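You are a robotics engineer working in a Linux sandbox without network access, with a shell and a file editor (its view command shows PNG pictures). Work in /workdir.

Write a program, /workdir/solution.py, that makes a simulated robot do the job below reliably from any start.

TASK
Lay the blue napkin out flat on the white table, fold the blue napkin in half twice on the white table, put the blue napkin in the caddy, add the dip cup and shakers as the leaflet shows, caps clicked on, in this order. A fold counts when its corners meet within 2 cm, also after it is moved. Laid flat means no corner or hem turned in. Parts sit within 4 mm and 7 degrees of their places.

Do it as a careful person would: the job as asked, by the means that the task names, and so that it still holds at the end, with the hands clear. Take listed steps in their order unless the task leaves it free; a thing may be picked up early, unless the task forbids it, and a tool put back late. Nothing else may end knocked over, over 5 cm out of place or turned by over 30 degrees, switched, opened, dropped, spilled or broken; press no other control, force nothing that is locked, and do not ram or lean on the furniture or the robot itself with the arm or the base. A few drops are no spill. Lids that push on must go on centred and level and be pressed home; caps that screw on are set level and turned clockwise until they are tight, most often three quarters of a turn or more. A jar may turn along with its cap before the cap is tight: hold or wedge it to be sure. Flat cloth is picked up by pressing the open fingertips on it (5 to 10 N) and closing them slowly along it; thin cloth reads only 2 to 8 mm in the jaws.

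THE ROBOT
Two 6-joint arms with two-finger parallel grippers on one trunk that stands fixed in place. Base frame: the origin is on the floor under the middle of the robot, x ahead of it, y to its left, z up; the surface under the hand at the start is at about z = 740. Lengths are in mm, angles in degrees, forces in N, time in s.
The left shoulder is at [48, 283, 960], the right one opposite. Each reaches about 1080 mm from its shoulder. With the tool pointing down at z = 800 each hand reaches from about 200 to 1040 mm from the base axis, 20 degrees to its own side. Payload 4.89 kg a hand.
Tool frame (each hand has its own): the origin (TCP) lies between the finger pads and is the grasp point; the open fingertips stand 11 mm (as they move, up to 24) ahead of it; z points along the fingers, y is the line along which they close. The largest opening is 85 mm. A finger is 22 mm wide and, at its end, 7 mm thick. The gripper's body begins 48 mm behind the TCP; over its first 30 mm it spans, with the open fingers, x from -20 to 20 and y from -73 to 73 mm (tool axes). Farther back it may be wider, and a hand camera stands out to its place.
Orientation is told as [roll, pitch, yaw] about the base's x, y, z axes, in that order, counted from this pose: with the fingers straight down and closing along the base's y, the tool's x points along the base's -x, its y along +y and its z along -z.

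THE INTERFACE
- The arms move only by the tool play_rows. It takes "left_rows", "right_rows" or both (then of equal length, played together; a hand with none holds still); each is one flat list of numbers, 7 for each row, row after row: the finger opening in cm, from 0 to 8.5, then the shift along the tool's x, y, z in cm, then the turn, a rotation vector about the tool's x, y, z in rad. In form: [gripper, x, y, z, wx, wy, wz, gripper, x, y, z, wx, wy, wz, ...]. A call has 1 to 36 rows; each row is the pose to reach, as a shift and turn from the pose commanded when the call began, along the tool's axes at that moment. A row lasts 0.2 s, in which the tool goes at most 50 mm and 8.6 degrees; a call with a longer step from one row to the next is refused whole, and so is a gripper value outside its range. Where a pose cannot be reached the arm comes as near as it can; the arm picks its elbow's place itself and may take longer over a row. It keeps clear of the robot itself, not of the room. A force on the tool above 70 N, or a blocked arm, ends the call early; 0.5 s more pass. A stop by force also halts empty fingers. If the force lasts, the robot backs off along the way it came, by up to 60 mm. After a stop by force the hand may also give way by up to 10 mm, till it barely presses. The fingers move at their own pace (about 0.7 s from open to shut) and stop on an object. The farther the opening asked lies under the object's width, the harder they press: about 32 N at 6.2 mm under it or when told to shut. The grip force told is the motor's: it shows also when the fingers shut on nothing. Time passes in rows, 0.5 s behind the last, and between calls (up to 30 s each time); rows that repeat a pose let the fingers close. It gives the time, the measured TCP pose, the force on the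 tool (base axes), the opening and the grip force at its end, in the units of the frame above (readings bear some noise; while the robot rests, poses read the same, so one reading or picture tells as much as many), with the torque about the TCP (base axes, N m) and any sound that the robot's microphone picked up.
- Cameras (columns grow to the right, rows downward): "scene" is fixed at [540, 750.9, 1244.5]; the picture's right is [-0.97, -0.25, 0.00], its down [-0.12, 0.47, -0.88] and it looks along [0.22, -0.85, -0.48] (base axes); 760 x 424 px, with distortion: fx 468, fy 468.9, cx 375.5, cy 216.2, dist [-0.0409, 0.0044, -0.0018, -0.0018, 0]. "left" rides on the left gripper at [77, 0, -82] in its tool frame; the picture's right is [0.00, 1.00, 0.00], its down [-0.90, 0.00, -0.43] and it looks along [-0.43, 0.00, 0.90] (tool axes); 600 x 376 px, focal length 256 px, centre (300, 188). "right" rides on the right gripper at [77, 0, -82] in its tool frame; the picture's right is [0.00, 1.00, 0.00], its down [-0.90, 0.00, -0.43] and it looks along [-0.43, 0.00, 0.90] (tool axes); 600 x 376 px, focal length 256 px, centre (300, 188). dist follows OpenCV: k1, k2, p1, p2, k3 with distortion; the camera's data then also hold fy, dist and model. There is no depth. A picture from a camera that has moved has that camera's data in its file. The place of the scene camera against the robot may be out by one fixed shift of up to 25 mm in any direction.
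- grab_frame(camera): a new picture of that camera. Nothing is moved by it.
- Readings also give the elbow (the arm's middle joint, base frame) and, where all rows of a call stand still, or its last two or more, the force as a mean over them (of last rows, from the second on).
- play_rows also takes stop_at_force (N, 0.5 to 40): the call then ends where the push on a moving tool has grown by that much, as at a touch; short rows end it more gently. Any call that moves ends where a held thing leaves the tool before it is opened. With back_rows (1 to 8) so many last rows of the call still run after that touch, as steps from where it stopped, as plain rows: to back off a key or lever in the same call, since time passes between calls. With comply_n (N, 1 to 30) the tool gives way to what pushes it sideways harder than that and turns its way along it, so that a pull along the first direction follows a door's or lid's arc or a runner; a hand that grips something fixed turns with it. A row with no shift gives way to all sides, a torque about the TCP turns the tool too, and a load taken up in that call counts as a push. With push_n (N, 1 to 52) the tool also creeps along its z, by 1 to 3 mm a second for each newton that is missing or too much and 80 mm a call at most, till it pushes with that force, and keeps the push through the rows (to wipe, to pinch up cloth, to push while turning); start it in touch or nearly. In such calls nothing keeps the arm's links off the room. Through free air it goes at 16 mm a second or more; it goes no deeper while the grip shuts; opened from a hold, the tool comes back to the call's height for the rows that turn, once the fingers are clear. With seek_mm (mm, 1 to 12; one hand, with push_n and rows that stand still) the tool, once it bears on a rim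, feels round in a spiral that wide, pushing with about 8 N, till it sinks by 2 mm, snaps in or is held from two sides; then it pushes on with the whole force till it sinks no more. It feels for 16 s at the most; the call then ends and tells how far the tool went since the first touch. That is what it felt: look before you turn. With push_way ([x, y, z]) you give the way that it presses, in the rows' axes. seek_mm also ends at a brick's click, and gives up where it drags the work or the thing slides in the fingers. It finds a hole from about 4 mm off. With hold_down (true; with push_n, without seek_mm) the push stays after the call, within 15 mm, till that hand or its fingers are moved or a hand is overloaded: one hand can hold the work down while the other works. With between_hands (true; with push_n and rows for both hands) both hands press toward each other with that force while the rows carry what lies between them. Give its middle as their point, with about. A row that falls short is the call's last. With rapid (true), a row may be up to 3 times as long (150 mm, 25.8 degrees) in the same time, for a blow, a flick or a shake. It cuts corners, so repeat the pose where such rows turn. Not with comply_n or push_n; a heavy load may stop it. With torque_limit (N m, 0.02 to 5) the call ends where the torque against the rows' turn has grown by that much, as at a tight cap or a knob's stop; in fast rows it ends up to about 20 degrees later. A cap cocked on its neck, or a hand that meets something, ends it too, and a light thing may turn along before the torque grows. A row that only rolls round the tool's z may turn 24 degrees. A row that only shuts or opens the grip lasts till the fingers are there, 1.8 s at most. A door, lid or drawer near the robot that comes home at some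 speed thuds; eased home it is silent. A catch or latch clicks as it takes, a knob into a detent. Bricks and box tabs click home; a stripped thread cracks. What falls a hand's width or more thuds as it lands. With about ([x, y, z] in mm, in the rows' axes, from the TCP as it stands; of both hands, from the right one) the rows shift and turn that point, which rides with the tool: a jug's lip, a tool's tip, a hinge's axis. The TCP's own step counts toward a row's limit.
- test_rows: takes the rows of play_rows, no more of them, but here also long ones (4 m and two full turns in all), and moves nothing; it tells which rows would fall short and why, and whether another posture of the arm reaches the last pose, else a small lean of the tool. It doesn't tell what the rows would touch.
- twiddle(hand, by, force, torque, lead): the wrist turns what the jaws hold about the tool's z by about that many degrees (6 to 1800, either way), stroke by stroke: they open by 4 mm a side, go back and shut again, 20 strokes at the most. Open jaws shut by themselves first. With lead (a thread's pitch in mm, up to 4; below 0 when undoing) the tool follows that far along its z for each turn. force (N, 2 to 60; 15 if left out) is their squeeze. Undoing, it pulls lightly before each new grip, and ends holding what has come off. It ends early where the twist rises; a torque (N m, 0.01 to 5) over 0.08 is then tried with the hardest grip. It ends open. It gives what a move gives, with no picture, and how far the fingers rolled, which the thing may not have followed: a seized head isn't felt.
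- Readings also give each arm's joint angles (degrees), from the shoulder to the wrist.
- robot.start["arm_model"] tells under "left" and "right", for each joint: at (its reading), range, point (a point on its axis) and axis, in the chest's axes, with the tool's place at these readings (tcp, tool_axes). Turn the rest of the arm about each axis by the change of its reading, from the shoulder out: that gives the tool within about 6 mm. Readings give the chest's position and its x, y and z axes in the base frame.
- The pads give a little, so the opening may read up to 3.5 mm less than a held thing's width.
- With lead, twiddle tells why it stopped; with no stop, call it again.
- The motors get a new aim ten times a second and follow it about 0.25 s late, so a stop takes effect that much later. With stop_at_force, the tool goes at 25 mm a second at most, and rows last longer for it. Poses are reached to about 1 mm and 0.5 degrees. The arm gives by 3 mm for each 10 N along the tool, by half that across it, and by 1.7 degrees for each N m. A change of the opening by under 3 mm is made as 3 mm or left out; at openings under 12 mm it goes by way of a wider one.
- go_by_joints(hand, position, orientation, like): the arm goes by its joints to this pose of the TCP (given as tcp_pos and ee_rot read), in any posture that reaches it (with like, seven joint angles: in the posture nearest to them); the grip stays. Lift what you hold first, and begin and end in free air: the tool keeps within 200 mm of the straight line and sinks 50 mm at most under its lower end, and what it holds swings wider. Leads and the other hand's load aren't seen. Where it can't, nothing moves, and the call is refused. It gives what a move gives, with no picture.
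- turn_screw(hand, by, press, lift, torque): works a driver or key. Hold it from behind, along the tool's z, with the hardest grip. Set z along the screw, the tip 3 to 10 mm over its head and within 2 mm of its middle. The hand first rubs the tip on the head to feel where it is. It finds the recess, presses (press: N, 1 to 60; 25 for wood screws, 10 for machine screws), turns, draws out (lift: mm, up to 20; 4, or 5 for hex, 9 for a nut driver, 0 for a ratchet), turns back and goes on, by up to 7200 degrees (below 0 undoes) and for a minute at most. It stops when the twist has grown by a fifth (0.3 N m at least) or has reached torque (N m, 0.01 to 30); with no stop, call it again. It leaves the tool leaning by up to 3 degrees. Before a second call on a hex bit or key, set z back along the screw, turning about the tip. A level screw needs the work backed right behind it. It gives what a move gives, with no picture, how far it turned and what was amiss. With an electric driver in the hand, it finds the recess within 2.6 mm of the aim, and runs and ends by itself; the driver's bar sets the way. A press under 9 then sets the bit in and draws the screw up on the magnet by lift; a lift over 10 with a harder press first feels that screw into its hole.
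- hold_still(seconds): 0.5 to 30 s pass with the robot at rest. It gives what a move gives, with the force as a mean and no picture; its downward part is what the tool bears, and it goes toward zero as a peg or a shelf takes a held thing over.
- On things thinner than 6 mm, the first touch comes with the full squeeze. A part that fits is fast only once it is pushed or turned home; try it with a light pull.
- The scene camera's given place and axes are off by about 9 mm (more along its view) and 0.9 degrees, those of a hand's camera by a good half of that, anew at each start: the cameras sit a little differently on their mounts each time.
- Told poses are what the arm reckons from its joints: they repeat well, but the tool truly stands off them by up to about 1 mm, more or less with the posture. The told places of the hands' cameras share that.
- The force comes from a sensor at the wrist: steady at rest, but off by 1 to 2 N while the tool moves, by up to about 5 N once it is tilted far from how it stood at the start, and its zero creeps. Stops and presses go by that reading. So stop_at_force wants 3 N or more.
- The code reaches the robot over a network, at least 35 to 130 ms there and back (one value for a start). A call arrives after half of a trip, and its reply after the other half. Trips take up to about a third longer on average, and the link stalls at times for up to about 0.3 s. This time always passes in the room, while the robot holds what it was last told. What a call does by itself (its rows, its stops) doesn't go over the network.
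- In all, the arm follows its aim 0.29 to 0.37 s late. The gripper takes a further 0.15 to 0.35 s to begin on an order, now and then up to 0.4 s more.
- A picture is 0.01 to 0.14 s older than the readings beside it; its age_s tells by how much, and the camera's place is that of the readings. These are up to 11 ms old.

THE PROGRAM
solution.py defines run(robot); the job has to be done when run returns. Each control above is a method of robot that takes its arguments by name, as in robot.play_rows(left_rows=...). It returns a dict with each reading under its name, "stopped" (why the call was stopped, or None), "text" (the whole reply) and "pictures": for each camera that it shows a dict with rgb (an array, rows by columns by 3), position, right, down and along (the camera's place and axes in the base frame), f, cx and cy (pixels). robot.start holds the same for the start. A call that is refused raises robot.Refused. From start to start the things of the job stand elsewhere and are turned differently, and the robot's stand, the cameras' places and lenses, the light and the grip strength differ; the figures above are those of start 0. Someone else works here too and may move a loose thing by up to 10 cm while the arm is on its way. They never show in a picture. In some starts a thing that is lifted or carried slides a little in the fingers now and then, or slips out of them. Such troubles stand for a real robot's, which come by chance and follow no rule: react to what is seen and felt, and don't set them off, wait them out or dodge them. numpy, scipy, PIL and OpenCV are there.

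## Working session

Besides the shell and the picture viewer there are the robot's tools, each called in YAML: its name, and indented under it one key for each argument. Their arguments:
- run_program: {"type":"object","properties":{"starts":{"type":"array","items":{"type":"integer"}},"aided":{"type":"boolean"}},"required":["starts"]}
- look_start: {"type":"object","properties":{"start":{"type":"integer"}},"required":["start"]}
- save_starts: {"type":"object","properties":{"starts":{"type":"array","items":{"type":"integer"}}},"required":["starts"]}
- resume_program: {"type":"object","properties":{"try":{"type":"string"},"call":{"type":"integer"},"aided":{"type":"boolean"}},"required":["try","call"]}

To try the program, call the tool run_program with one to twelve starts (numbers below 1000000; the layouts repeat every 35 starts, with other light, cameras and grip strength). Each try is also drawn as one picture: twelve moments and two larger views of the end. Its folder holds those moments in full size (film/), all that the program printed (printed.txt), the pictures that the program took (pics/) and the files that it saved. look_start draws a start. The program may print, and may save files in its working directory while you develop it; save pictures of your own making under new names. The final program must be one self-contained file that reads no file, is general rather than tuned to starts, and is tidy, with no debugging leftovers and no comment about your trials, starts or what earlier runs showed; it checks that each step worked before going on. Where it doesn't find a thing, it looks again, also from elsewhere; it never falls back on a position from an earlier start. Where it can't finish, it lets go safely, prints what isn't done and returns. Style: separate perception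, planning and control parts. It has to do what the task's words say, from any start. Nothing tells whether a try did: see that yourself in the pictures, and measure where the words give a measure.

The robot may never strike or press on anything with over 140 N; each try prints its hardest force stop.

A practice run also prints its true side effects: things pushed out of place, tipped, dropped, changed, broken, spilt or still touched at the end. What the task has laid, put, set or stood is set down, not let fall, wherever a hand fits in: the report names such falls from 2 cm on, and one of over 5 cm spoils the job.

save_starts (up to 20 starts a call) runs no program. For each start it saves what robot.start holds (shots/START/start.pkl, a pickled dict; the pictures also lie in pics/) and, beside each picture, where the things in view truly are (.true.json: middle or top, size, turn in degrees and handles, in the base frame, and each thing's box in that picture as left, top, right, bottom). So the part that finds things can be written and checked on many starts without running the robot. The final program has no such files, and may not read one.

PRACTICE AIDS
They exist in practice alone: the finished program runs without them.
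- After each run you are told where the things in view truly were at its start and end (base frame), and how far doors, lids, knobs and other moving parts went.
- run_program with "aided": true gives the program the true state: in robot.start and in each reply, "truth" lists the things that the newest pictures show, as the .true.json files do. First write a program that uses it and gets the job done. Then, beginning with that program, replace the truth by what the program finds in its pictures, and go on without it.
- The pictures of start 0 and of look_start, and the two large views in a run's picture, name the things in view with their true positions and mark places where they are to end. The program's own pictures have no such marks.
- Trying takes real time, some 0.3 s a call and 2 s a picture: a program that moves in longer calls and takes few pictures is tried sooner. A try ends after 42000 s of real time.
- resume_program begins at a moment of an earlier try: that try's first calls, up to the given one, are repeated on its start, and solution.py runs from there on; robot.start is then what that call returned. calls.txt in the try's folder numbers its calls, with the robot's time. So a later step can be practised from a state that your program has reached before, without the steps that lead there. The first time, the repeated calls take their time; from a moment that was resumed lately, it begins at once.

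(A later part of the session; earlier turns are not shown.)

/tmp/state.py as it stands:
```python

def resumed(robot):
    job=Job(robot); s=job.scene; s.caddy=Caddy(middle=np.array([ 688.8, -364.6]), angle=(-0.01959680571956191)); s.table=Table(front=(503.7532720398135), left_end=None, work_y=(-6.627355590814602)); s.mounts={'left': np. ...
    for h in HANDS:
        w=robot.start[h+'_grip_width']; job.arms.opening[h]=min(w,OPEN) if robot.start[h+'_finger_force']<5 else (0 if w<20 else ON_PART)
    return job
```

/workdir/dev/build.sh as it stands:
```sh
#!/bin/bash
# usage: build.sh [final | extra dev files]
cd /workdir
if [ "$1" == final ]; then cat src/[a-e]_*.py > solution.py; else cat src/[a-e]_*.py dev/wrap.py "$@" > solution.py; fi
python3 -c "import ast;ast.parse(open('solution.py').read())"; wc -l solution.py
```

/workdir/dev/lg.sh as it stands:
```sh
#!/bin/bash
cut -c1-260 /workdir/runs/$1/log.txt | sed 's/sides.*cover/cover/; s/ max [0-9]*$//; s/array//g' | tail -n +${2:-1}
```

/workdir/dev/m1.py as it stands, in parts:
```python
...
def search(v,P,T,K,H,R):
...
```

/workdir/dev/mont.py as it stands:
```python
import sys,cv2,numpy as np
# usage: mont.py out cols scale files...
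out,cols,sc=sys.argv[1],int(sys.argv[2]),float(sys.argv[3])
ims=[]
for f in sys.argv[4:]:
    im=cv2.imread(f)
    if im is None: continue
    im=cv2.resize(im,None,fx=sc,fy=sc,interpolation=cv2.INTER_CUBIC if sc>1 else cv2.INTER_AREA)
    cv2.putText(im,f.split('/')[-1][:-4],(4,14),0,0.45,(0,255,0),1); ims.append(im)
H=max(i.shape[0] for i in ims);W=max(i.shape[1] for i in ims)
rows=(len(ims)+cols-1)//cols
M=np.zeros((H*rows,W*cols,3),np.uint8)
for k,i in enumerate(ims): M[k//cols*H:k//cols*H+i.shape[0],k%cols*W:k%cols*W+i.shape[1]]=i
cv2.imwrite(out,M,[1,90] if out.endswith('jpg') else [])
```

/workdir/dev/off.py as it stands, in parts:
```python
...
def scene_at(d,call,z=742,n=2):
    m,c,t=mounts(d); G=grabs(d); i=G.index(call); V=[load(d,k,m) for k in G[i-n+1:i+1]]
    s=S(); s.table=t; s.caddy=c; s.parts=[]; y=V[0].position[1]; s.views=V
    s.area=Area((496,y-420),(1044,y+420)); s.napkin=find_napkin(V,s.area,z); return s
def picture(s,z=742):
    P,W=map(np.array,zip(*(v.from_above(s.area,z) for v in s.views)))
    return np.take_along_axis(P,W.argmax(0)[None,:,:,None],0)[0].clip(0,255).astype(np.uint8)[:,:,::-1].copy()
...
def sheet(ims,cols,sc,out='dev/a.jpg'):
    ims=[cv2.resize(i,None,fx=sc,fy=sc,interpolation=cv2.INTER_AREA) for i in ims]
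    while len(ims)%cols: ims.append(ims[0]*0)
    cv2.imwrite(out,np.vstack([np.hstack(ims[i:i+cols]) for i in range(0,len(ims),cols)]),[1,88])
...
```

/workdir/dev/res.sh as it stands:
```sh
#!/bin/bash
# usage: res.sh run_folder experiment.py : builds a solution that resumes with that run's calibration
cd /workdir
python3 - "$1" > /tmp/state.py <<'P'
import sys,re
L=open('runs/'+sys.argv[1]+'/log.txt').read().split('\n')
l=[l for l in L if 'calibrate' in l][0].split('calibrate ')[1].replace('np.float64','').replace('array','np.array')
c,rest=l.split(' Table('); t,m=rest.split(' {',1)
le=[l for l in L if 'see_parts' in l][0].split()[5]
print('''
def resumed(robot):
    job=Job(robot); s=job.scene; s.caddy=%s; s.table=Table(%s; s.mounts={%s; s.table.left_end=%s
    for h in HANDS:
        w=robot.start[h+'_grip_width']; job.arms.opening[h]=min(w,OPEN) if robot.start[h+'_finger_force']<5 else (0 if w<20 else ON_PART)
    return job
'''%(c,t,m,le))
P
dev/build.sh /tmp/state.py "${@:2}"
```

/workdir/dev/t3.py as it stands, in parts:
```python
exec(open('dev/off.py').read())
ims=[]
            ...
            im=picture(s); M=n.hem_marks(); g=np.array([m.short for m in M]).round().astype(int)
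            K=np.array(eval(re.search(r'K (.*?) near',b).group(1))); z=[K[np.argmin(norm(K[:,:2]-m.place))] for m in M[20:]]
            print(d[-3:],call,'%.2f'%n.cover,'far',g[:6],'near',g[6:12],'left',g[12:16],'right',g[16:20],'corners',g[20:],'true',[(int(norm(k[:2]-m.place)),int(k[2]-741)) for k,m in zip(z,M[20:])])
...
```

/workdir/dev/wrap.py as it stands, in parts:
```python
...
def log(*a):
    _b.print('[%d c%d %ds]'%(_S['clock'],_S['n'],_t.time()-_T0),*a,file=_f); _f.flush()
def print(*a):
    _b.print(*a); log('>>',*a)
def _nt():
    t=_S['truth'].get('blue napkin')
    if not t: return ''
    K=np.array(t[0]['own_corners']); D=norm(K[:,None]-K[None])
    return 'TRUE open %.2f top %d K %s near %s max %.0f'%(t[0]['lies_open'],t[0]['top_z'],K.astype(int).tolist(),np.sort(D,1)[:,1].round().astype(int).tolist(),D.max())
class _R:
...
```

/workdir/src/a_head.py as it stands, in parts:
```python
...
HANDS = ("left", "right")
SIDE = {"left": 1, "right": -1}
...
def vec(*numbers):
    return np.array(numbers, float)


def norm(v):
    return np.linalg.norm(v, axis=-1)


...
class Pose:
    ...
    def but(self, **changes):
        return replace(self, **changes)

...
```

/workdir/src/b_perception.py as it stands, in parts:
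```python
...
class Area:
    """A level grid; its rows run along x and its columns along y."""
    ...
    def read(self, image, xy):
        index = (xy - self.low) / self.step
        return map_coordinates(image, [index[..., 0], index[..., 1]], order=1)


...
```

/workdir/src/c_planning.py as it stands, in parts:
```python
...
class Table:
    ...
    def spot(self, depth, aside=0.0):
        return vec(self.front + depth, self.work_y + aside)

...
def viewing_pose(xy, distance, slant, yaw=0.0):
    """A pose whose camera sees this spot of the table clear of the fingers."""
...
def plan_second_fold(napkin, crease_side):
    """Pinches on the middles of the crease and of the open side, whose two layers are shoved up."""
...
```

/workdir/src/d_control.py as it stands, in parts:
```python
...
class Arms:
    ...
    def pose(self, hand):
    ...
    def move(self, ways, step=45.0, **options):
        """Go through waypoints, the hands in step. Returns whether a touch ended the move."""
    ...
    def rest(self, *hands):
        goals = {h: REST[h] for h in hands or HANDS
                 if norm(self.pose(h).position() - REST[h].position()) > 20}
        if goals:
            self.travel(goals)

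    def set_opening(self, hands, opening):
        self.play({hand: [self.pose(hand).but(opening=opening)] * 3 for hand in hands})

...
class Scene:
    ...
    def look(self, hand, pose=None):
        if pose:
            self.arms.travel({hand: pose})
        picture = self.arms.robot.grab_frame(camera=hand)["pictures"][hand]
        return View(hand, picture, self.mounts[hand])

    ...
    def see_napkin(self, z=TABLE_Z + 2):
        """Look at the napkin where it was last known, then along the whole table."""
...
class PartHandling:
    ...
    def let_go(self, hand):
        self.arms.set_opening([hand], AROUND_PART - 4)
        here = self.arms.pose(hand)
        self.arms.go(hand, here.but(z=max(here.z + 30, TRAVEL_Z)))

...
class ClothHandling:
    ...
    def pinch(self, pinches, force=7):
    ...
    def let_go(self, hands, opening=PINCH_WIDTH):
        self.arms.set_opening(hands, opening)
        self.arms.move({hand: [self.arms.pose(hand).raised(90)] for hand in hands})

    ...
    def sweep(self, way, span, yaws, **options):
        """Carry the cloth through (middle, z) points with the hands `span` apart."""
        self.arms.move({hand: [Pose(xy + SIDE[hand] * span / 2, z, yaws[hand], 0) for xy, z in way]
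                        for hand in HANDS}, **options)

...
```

```bash
cd /workdir && cat > dev/sum.py <<'E'
import sys,glob,re
for d in sorted(glob.glob('runs/%s_*'%sys.argv[1])):
    L=open(d+'/log.txt').read().split('\n'); o=[]
    for a,b in zip(L,L[1:]):
        if 'variant' in a: o.append('v'+a.split('variant')[1].strip())
        if 'leant' in a: o.append('LEANT')
        if '>>' in a and 'done:' not in a and 'fell short' not in a: o.append('{'+a.split('>> ')[1].replace('trying again: ','')[:44]+'}')
        if ' wipe ' in a: o.append('w')
        m=re.search(r'(shake_out|lay_by_hem|fold_first|fold_second|lay_in_tray|heap_in_middle)$',a)
        if m:
            k={'shake_out':'S','lay_by_hem':'H','fold_first':'F1','fold_second':'F2','lay_in_tray':'T','heap_in_middle':'heap'}[m.group(1)]
            c=re.search(r'cover (\S+)',b); n=re.search(r'near \[(.*?)\] max (\d+)',b)
            x=''
            if n and k=='F1': x='<%s>'%max(map(int,n.group(1).split(',')))
            if n and k in('F2','T'): x='<%s>'%n.group(2)
            o.append('%s@%s'%(k,b.split()[1][1:])+(':%s'%c.group(1)[1:4] if c else '')+x)
    print(d[9:],' '.join(o).replace('w w','ww').replace('w w','ww'),L[-2].split(']')[0])
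E
python3 dev/sum.py 031; for s in 100 101 103 106 107 108 110 111 114; do echo == $s; dev/lg.sh 031_start$s | grep -B3 -A12 'fold_first' | grep -E 'marks|pinch|napkin \[|fills' | sed 's/napkin \[/N[/; s/TRUE open//' | cut -c1-215 | cut -d']' -f2- ; done
```

```text
start100 v30.0 S@115:.64 H@131:.92 wwwww F1@194:.47<56> F2@208:.31<192> T@221:.31<199> {the napkin is not inside the tray} {NAPKIN FAILED 1 tries were not enough for th} [871 c413 1125s
start101 v22.0 S@104:.69 H@119:.88 wwwww {the right hand pinched no cloth} {NAPKIN FAILED 1 tries were not enough for th} [739 c346 837s
start103 v30.0 S@117:.76 H@132:.97 w F1@156:.49<13> F2@170:.24<24> T@183:.25<14> [744 c367 967s
start106 v30.0 S@136:.82 H@152:.95 w F1@176:.49<19> F2@190:.27<96> T@203:.29<98> {the napkin is not inside the tray} {NAPKIN FAILED 1 tries were not enough for th} [859 c400 1096s
start107 v30.0 S@109:.50 H@125:.86 H@140:.97 w F1@164:.50<16> F2@178:.24<31> T@191:.24<11> {the pepper shaker is not in the fingers} {UNSEEN pepper shaker} [879 c413 1223s
start108 v22.0 S@107:.79 H@123:.95 ww F1@157:.49<32> F2@171:.28<117> T@184:.28<256> {the napkin is not inside the tray} {NAPKIN FAILED 1 tries were not enough for th} {the dip cup is not in the fingers} [856 c401 1170s
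start110 v30.0 S@104:.35 {the left hand pinched no cloth} H@131:.77 H@147:.96 ww F1@180:.49<12> F2@194:.23<40> T@207:.24<19> {the dip cup is not in the fingers} [840 c409 1179s
start111 v30.0 S@98:.76 H@113:.96 ww F1@147:.48<20> F2@161:.23<26> T@174:.24<16> {UNSEEN pepper shaker} {the shaker cap is not in the fingers} [776 c373 1009s
start114 v30.0 S@118:.84 H@134:.89 wwwww F1@197:.49<12> F2@211:.23<24> T@224:.25<22> {the salt shaker is not in the fingers} {the shaker cap did not go in} [976 c477 1189s
== 100
 N[691.6   4.5] size [335.5 333.2] ang -1 cover 0.971  0.96 top 761 K [[525, -158, 741], [535, 163, 761], [860, 168, 747], [855, -159, 748]] near [322, 322, 325, 327]
    marks far [3 3 4 1 1 1] near [ 0  0  1  2  3 -1] left [4 4 3 3] right [0 0 1 0] corners [ 2 -1  2  4]
 pinch ('left', ([537.9,   7.6]), -1, 1.6) ('right', ([838.3,   4.7]), -1, 1.9)
 N[682.3 -21.6] size [339.9 166.2] ang -0 cover 0.476  0.50 top 756 K [[515, -99, 741], [553, -58, 741], [853, -92, 741], [845, -98, 750]] near [56, 56, 13, 13]
    fills True across [161.2 160.1 159.  160.  160. ] along [333.1 332.1 333. ]
 pinch ('left', ([683.2,  44.7]), -90, 1.9) ('right', ([681.1, -94.8]), 90, 1.6)
 N[638.5  23.1] size [227.4 229.2] ang -1 cover 0.311  0.32 top 772 K [[586, -90, 742], [542, 94, 743], [525, 74, 742], [597, -90, 741]] near [11, 26, 26, 11]
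    fills False across [165.  219.7 212.3 186.4 163.6] along [161.5 167.1 220.5]
 pinch ('right', ([732.7,  21.3]), 89, 1.6)
 N[ 603.6 -368.4] size [255.7 202.3] ang -35 cover 0.319  0.31 top 788 K [[560, -466, 750], [516, -327, 775], [512, -273, 741], [559, -455, 746]] near [12, 64, 64, 12]
== 101
== 103
 N[683.8  -8.5] size [338.2 332.8] ang 0 cover 0.982  0.99 top 752 K [[847, 159, 745], [527, 154, 741], [519, -175, 741], [852, -172, 752]] near [320, 320, 329, 331]
    marks far [-3 -3 -4 -1 -1  0] near [2 2 3 1 1 5] left [0 1 2 1] right [4 4 3 2] corners [-3  1  2  5]
 pinch ('left', ([529.1, -13. ]), 1, 1.9) ('right', ([834.4,  -8. ]), 1, 1.6)
 N[682.2 -18.8] size [340.2 168.1] ang -0 cover 0.496  0.50 top 755 K [[851, -94, 742], [521, -95, 745], [515, -99, 749], [848, -100, 753]] near [13, 8, 8, 13]
    fills True across [167.  166.  165.7 166.  163. ] along [337.  334.1 334.2]
 pinch ('left', ([683.4,  54.2]), -90, 2.5) ('right', ([681.3, -91.3]), 90, 1.9)
 N[667.5 -20.3] size [167.4 173.3] ang 1 cover 0.245  0.26 top 762 K [[591, -101, 741], [591, -99, 747], [587, -101, 750], [607, -110, 741]] near [6, 5, 5, 18]
    fills True across [168.1 170.  166.  163.9 163. ] along [165.1 165.  164. ]
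 pinch ('right', ([732.8, -20.2]), 91, 2.8)
 N[ 655.3 -362.8] size [169.9 171.7] ang -0 cover 0.250  0.25 top 760 K [[574, -441, 746], [576, -444, 753], [573, -446, 755], [571, -436, 745]] near [6, 4, 4, 6]
    fills True across [169.7 170.7 169.1 165.  164.2] along [166.  166.1 169.2]
== 106
 N[682.9 -10.5] size [337.5 331.5] ang -0 cover 0.973  0.97 top 753 K [[851, 155, 746], [520, 157, 741], [514, -171, 741], [845, -169, 752]] near [324, 328, 328, 324]
    marks far [ 0 -2  4  4 -2  0] near [0 2 2 1 0 2] left [0 0 2 1] right [4 3 2 3] corners [2 0 2 3]
 pinch ('left', ([528.2, -10.6]), 0, 2.0) ('right', ([828.2, -10.4]), 0, 2.0)
 N[680.  -22.9] size [338.  171.4] ang -1 cover 0.490  0.50 top 755 K [[852, -90, 741], [516, -97, 741], [510, -100, 742], [840, -98, 754]] near [19, 7, 7, 19]
    fills True across [166.1 168.  166.7 166.  161.7] along [337.  328.1 327.1]
 pinch ('left', ([680.1,  49.7]), -91, 2.4) ('right', ([679.1, -98. ]), 89, 1.6)
 N[648.9  -8.9] size [205. 182.] ang 0 cover 0.270  0.28 top 758 K [[548, -16, 741], [546, -34, 742], [585, -99, 742], [597, -99, 741]] near [18, 18, 12, 12]
    fills False across [181.2 178.  169.7 162.1 163.7] along [167.1 194.2 163.3]
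 pinch ('right', ([732.1,  -8.8]), 90, 1.6)
 N[ 626.9 -363.2] size [223. 198.] ang 0 cover 0.294  0.29 top 780 K [[519, -389, 769], [523, -384, 776], [578, -462, 754], [572, -452, 746]] near [9, 9, 14, 14]
== 107
 N[686.6  -9. ] size [339. 336.] ang 0 cover 0.986  1.00 top 750 K [[516, -179, 743], [521, 154, 742], [854, 157, 741], [847, -170, 749]] near [331, 333, 327, 327]
    marks far [3 1 2 3 5 0] near [-2 -2 -1  0 -2 -1] left [2 4 3 3] right [-3 -3 -1 -1] corners [ 1  2 -3  2]
 pinch ('left', ([533. ,  -7.4]), 0, 2.0) ('right', ([837.5,  -4.8]), 0, 2.0)
 N[681.1 -16.5] size [342. 169.] ang -0 cover 0.501  0.50 top 753 K [[507, -101, 742], [514, -94, 741], [851, -95, 741], [839, -98, 751]] near [10, 10, 16, 16]
    fills True across [167.1 165.1 166.  167.  165. ] along [341. 337. 333.]
 pinch ('left', ([681.2,  56.1]), -90, 2.4) ('right', ([681.8, -89.3]), 90, 2.4)
 N[667.8 -24. ] size [165.6 177.9] ang -0 cover 0.243  0.26 top 763 K [[582, -105, 744], [584, -97, 742], [587, -108, 741], [609, -116, 741]] near [7, 8, 7, 23]
    fills True across [170.  177.  166.2 162.8 163.5] along [165.  163.1 163.2]
 pinch ('right', ([731.5, -25.2]), 90, 2.4)
 N[ 658.1 -363.6] size [169.9 176.3] ang -1 cover 0.249  0.25 top 760 K [[569, -444, 750], [574, -439, 748], [577, -450, 747], [574, -440, 746]] near [7, 2, 10, 2]
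    fills True across [175.  172.  166.2 166.2 163.3] along [169.3 163.  168.2]
== 108
 N[693.8 -52.4] size [341.1 332.2] ang -0 cover 0.982  0.97 top 754 K [[860, 112, 745], [528, 113, 741], [526, -217, 741], [859, -217, 750]] near [329, 330, 330, 329]
    marks far [-4 -3  0 -3 -2 -2] near [1 1 2 1 0 2] left [1 0 0 0] right [4 6 5 3] corners [-2 -1  2  2]
 pinch ('left', ([536.3, -54.8]), 0, 2.0) ('right', ([838.5, -54.8]), 0, 2.0)
 N[688.3 -65.9] size [334.2 176.6] ang 3 cover 0.491  0.51 top 754 K [[860, -116, 741], [543, -132, 743], [524, -150, 741], [854, -146, 750]] near [32, 26, 26, 32]
    fills True across [164.5 164.4 167.4 168.3 172.5] along [333.1 330.1 323.6]
 pinch ('left', ([684.8,   7. ]), -87, 2.0) ('right', ([ 691.6, -140.3]), 93, 1.6)
 N[655.9 -47.3] size [201.3 205. ] ang -1 cover 0.286  0.30 top 766 K [[548, -46, 743], [563, -54, 751], [588, -147, 741], [601, -150, 741]] near [19, 19, 13, 13]
    fills False across [202.8 193.4 186.9 173.1 171.3] along [164.4 199.7 161.6]
 pinch ('right', ([736.9, -49.5]), 89, 1.6)
 N[ 632.9 -383.7] size [190. 272.] ang 16 cover 0.287  0.29 top 799 K [[516, -277, 756], [520, -313, 776], [579, -525, 773], [579, -515, 746]] near [41, 41, 29, 29]
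== 110
 N[677.6 -55.3] size [334.6 334. ] ang -1 cover 0.978  0.97 top 753 K [[845, -223, 748], [511, -219, 745], [516, 112, 741], [849, 107, 749]] near [330, 331, 331, 330]
    marks far [ 0  1 -2 -1  3  1] near [2 2 2 3 1 1] left [2 4 2 2] right [-2 -1  1  2] corners [ 1 -1  0  1]
 pinch ('left', ([523.6, -51. ]), -1, 2.0) ('right', ([827.9, -56. ]), -1, 2.0)
 N[680.5 -64.7] size [337.8 168.5] ang 1 cover 0.494  0.51 top 754 K [[849, -148, 752], [515, -146, 747], [515, -146, 741], [853, -145, 741]] near [12, 6, 6, 12]
    fills True across [166.2 167.8 164.3 165.  164.1] along [334.8 334.  334.7]
 pinch ('left', ([679. ,   6.5]), -89, 2.0) ('right', ([ 681.5, -138.1]), 91, 2.0)
 N[667.9 -69.2] size [165. 171.] ang 0 cover 0.238  0.25 top 765 K [[606, -159, 743], [592, -148, 751], [588, -149, 741], [624, -137, 752]] near [20, 11, 11, 30]
    fills True across [164.7 165.1 167.2 161.7 159. ] along [161.1 165.5 160.6]
 pinch ('right', ([734.1, -70.4]), 90, 2.0)
 N[ 654.9 -415.5] size [173.3 166.5] ang -2 cover 0.248  0.26 top 769 K [[577, -494, 746], [577, -493, 753], [566, -490, 748], [564, -481, 747]] near [7, 7, 9, 9]
    fills True across [159.8 161.5 165.3 163.3 159.4] along [172.9 170.  171.2]
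== 111
 N[685.3 -19.2] size [336.9 332.8] ang 1 cover 0.974  0.99 top 751 K [[517, -187, 741], [523, 134, 748], [848, 146, 750], [851, -181, 746]] near [321, 321, 325, 327]
    marks far [2 1 4 3 2 1] near [-2  1  1  1 -2 -2] left [3 2 4 3] right [2 2 0 1] corners [1 0 1 5]
 pinch ('left', ([531.4, -21.8]), 1, 2.0) ('right', ([834.6, -16.7]), 1, 2.0)
 N[681.8 -19. ] size [337.5 166.9] ang -1 cover 0.488  0.50 top 754 K [[512, -100, 745], [525, -86, 740], [851, -96, 741], [846, -100, 745]] near [20, 20, 8, 8]
    fills True across [165. 163. 163. 165. 163.] along [335. 333. 333.]
 pinch ('left', ([682.7,  51.9]), -91, 2.4) ('right', ([681.7, -91.4]), 89, 2.4)
 N[669.4 -21. ] size [163. 166.] ang 0 cover 0.234  0.26 top 762 K [[587, -101, 753], [598, -91, 742], [591, -106, 742], [608, -111, 742]] near [13, 17, 13, 18]
    fills True across [166.  164.  163.1 161.1 160. ] along [162.2 160.1 163.1]
 pinch ('right', ([731. , -20.4]), 90, 2.4)
 N[ 659.8 -366.1] size [169.2 172. ] ang -0 cover 0.244  0.25 top 762 K [[576, -443, 762], [580, -436, 748], [579, -451, 748], [577, -442, 746]] near [16, 7, 9, 7]
    fills True across [172.  170.  163.1 163.1 162.1] along [169.1 163.  167.2]
== 114
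 N[684.9  12.2] size [335.5 337.8] ang 1 cover 0.984  0.98 top 752 K [[520, -153, 752], [516, 170, 741], [847, 182, 741], [852, -148, 749]] near [323, 323, 330, 330]
    marks far [3 3 2 2 4 3] near [-2  0 -1 -1 -3 -1] left [3 3 5 3] right [-1 -1 -2 -2] corners [ 0  1 -1  2]
 pinch ('left', ([531.9,   7.9]), 2, 2.0) ('right', ([837.4,  17.1]), 2, 2.0)
 N[679.8 -19.9] size [338.8 168.5] ang -0 cover 0.494  0.50 top 756 K [[510, -96, 753], [513, -95, 741], [848, -95, 746], [843, -98, 748]] near [12, 12, 6, 6]
    fills True across [166.  166.1 165.7 165.1 162.1] along [337.  335.  334.4]
 pinch ('left', ([680.5,  53.6]), -90, 2.4) ('right', ([679.5, -93.1]), 90, 2.4)
 N[667.9 -21.4] size [164. 167.] ang 0 cover 0.237  0.25 top 757 K [[584, -99, 755], [586, -102, 742], [586, -102, 741], [602, -105, 741]] near [13, 1, 1, 16]
    fills True across [164.2 165.1 164.1 163.1 160.1] along [163.2 162.4 163.1]
 pinch ('right', ([731.3, -21.6]), 90, 1.7)
 N[ 656.  -371.1] size [168.8 175.6] ang 1 cover 0.250  0.26 top 762 K [[573, -444, 761], [576, -447, 748], [578, -460, 746], [576, -454, 746]] near [14, 7, 6, 6]
    fills True across [175.2 173.3 172.3 164.6 159.3] along [168.4 167.  165.1]
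```

```bash
cd /workdir && cat > dev/fs.py <<'E'
# sheet: flat, F1, F2, T for each run
exec(open('dev/off.py').read())
rows=[]
for d in sorted(glob.glob('runs/%s_*'%sys.argv[1])):
    if sys.argv[3:] and d.split('start')[1] not in sys.argv[3:]: continue
    L=open(d+'/log.txt').read().split('\n')
    for a,b in zip(L,L[1:]):
        m=re.search('(%s)$'%sys.argv[2],a)
        if m and ' napkin ' in b:
            call=int(b.split()[1][1:]); k=m.group(1); z={'fold_first':744,'fold_second':746,'lay_in_tray':751}[k]
            s=scene_at(d,call,z,1 if k=='lay_in_tray' else 2); n=s.napkin
            s.area=Area(n.middle-((185,120) if k=='fold_first' else (125,120)),n.middle+((185,120) if k=='fold_first' else (115,120)),0.8); im=picture(s,z)
            t=re.search(r'K (.*?) near',b)
            if t:
                for q in eval(t.group(1)):
                    p=(vec(*q[:2])-s.area.low)/.8; cv2.circle(im,(int(p[1]),int(p[0])),2,(0,0,255),-1)
            im=im[::-1,::-1].copy(); cv2.putText(im,'%s c%d'%(d.split('start')[1],call),(4,16),0,0.55,(0,0,255),2); rows.append(im)
H=max(i.shape[0] for i in rows); rows=[cv2.copyMakeBorder(i,0,H-i.shape[0],0,302-i.shape[1],0) for i in rows]
sheet(rows,6,1)
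E
python3 dev/fs.py 031 'fold_first' && cp dev/a.jpg dev/b.jpg && python3 dev/fs.py 031 'fold_second|lay_in_tray'
```

```text
(no output)
```

View /workdir/dev/b.jpg

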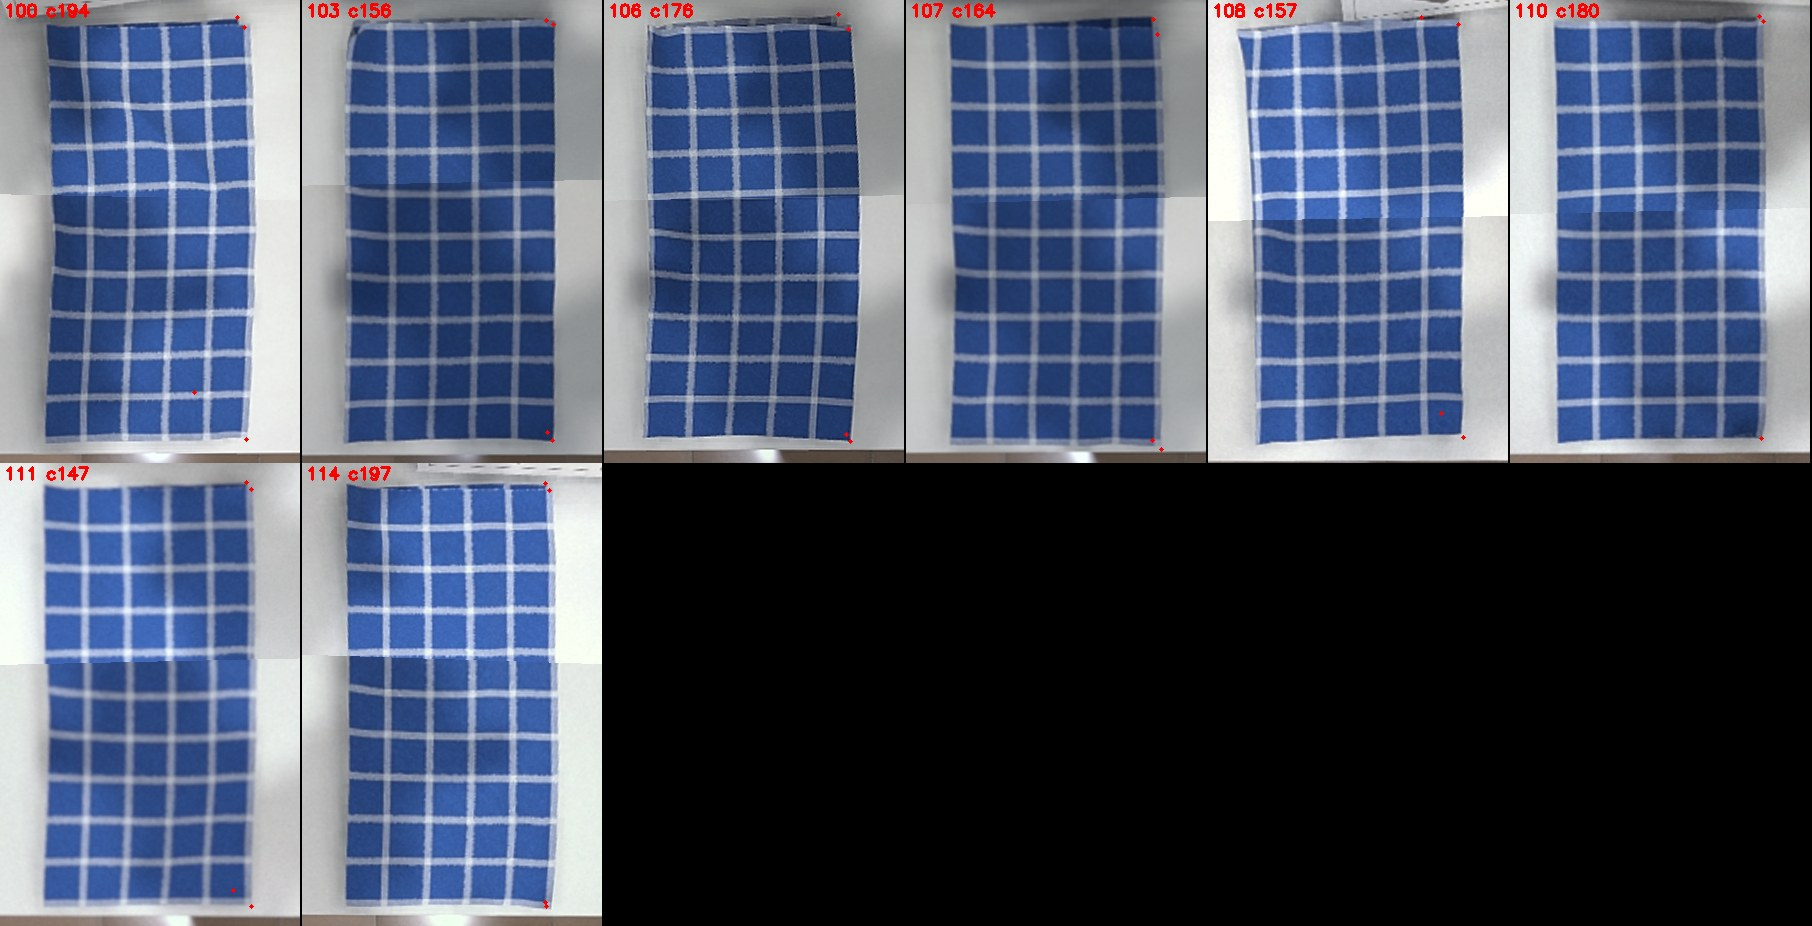

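View /workdir/dev/a.jpg

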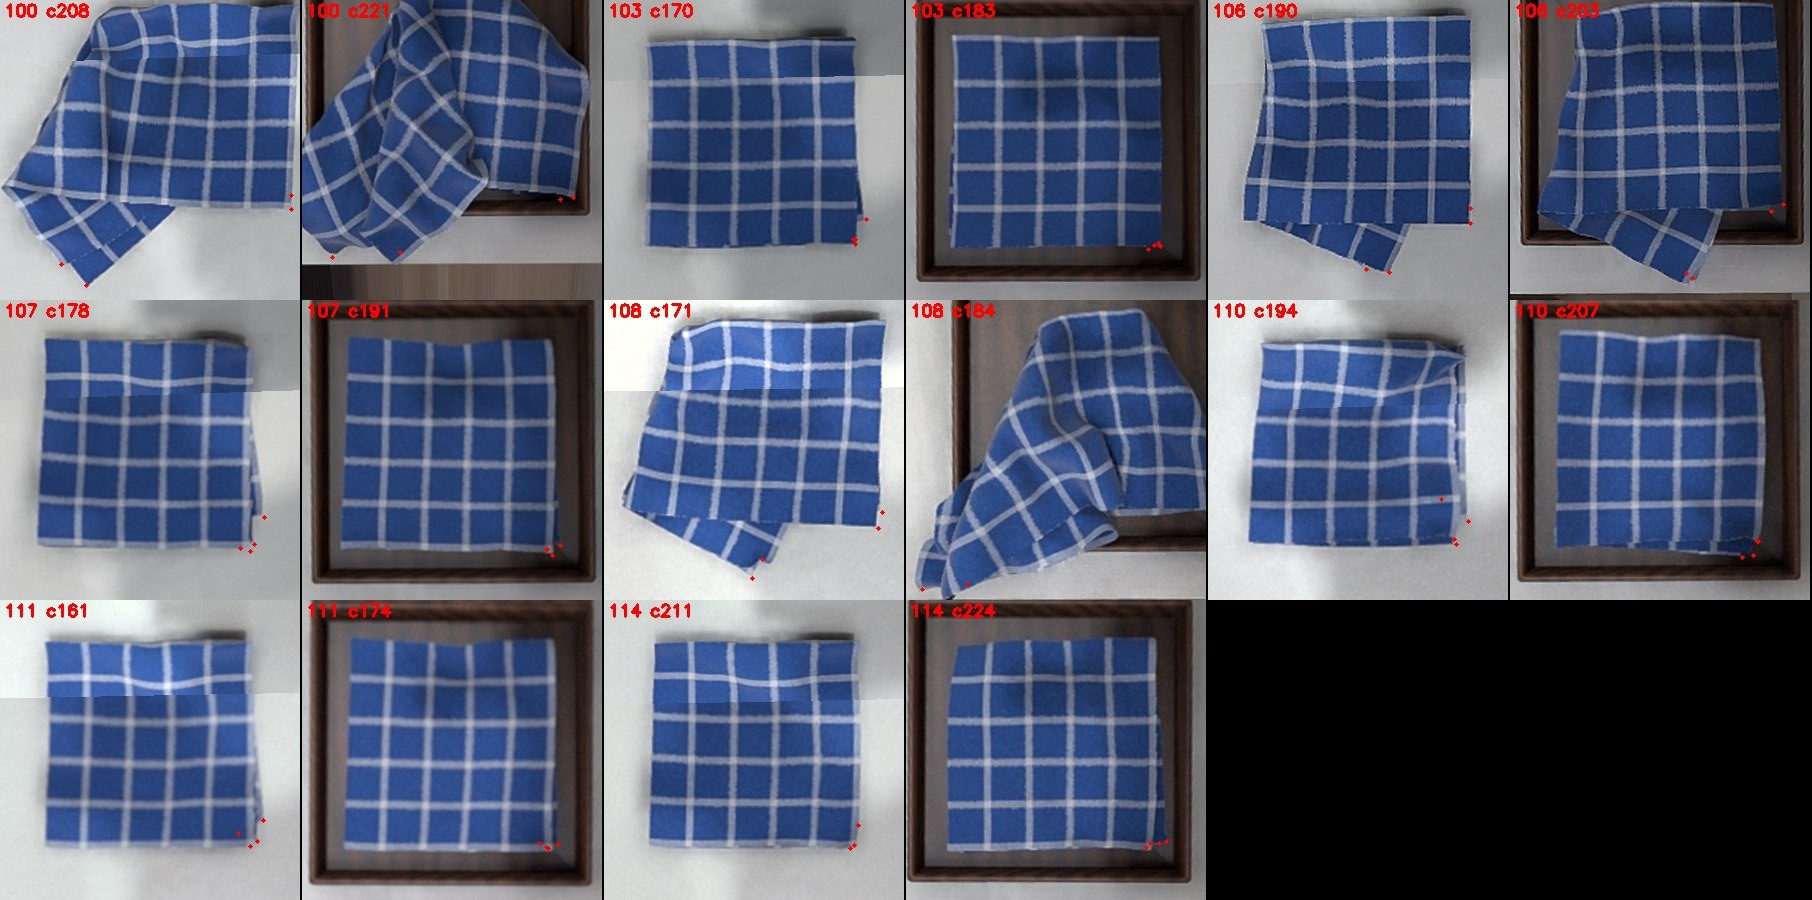

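```bash
cd /workdir && cat > dev/i3.py <<'E'
def shot(job,name,cams=('left','right','scene')):
    for c in cams:
        p=job.arms.robot.grab_frame(camera=c)['pictures'][c]; cv2.imwrite('x_%s_%s.jpg'%(name,c),p['rgb'][:,:,::-1])
    log(name,_nt())
def custom(robot):
    job=resumed(robot); s=job.scene; c=job.cloth; table=s.table; arms=job.arms
    s.see_napkin()
    c.pinch(plan_second_fold(s.napkin,1)); shot(job,'0',('left','right'))
    here = {hand: arms.pose(hand) for hand in HANDS}
    arms.move({hand: [here[hand].but(z=945)] for hand in HANDS}, step=35); shot(job,'1')
    way = [(-34, 945), (-44, 850), (-4, 810), (76, 795), (196, 780), (236, 772)]
    sp=vec(0, norm(here["left"].xy - here["right"].xy) + 2); yw={hand: -90.0 * SIDE[hand] for hand in HANDS}
    c.sweep([(table.spot(x, -20), z) for x, z in way],sp,yw, step=35); shot(job,'2',('right','scene'))
    arms.set_opening(HANDS,40); shot(job,'3',('right',))
    c.let_go(HANDS); arms.rest()
    n=s.see_napkin()
    p=job.scene.look('right',viewing_pose(n.middle+(20,-70),200,65,90)); cv2.imwrite('x_4.jpg',p.rgb.clip(0,255).astype(np.uint8)[:,:,::-1]); log(_nt())
E
dev/res.sh 031_start103 dev/i3.py
```

```text
1760 solution.py
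```

resume_program:
  try: "031_start103"
  call: 156
  aided: true

```text
start 103: the program ran to its end; ended at 368 s after 30 calls; force stops 0; side effects: none; picture: runs/032_start103/film.png
truly, at the start (base frame, mm): blue napkin middle [853.0, 256.0, 759.0], its own corners [[758.0, 303.0, 741.0], [763.0, 209.0, 747.0], [891.0, 307.0, 773.0], [908.0, 357.0, 741.0]], 19% lying open; white table top [820.0, -55.0, 740.0], turned 0.0 degrees; caddy top [657.0, -365.0, 745.0], turned -90.0 degrees; salt shaker middle [569.0, 280.0, 775.0], turned 154.0 degrees; pepper shaker middle [745.0, 329.0, 775.0], turned -38.0 degrees; dip cup middle [653.0, 452.0, 762.0], turned 21.0 degrees; shaker cap middle [561.0, 101.0, 748.0], turned 101.0 degrees; shaker cap middle [666.0, 188.0, 748.0], turned 103.0 degrees; caddy middle [689.0, -365.0, 754.0], turned -90.0 degrees; caddy leaflet middle [987.0, -107.0, 873.0], turned -87.0 degrees
truly, at the end (base frame, mm): blue napkin middle [669.0, -20.0, 744.0], its own corners [[593.0, -101.0, 741.0], [592.0, -98.0, 748.0], [589.0, -101.0, 751.0], [607.0, -109.0, 741.0]], 26% lying open; white table top [820.0, -55.0, 740.0], turned 0.0 degrees; salt shaker middle [574.0, 318.0, 775.0], turned 154.0 degrees; pepper shaker middle [745.0, 329.0, 775.0], turned -38.0 degrees; dip cup middle [653.0, 452.0, 762.0], turned 21.0 degrees; shaker cap middle [550.0, 426.0, 748.0], turned 100.0 degrees; shaker cap middle [824.0, 390.0, 748.0], turned 103.0 degrees; caddy middle [689.0, -365.0, 754.0], turned -90.0 degrees; caddy leaflet middle [987.0, -107.0, 873.0], turned -87.0 degrees
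```

```bash
cd /workdir && dev/lg.sh 032_start103; python3 dev/mont.py dev/a.jpg 3 1 runs/032_start103/x_*{left,right,4}.jpg
```

```text
[323 c4 613s] napkin [682.2 -18.8] size [340.1 168.1] ang -0 cover 0.497 TRUE open 0.50 top 755 K [[851, -94, 742], [521, -95, 745], [515, -99, 749], [848, -100, 753]] near [13, 8, 8, 13]
[338 c9 667s] pinch ('left', ([683.8,  54.8]), -90, 2.5) ('right', ([680.7, -91.7]), 90, 1.9)
[338 c11 669s] 0 TRUE open 0.44 top 773 K [[833, -94, 741], [536, -91, 746], [532, -95, 748], [824, -100, 756]] near [18, 6, 6, 18]
[340 c15 686s] 1 TRUE open 0.07 top 937 K [[686, -91, 766], [668, -80, 771], [667, -92, 770], [712, -97, 782]] near [19, 12, 12, 31]
[345 c18 726s] 2 TRUE open 0.24 top 767 K [[593, -101, 741], [592, -98, 747], [588, -102, 750], [607, -109, 741]] near [7, 6, 6, 16]
[347 c20 734s] 3 TRUE open 0.26 top 761 K [[593, -101, 741], [592, -98, 748], [589, -101, 751], [607, -109, 741]] near [8, 5, 5, 16]
[358 c27 751s] napkin [667.7 -18.1] size [167.3 175.8] ang 2 cover 0.247 TRUE open 0.26 top 761 K [[593, -101, 741], [592, -98, 748], [589, -101, 751], [607, -109, 741]] near [8, 5, 5, 16]
[368 c30 758s] TRUE open 0.26 top 761 K [[593, -101, 741], [592, -98, 748], [589, -101, 751], [607, -109, 741]] near [8, 5, 5, 16]
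[368 c30 758s] END TRUE open 0.26 top 761 K [[593, -101, 741], [592, -98, 748], [589, -101, 751], [607, -109, 741]] near [8, 5, 5, 16]
```

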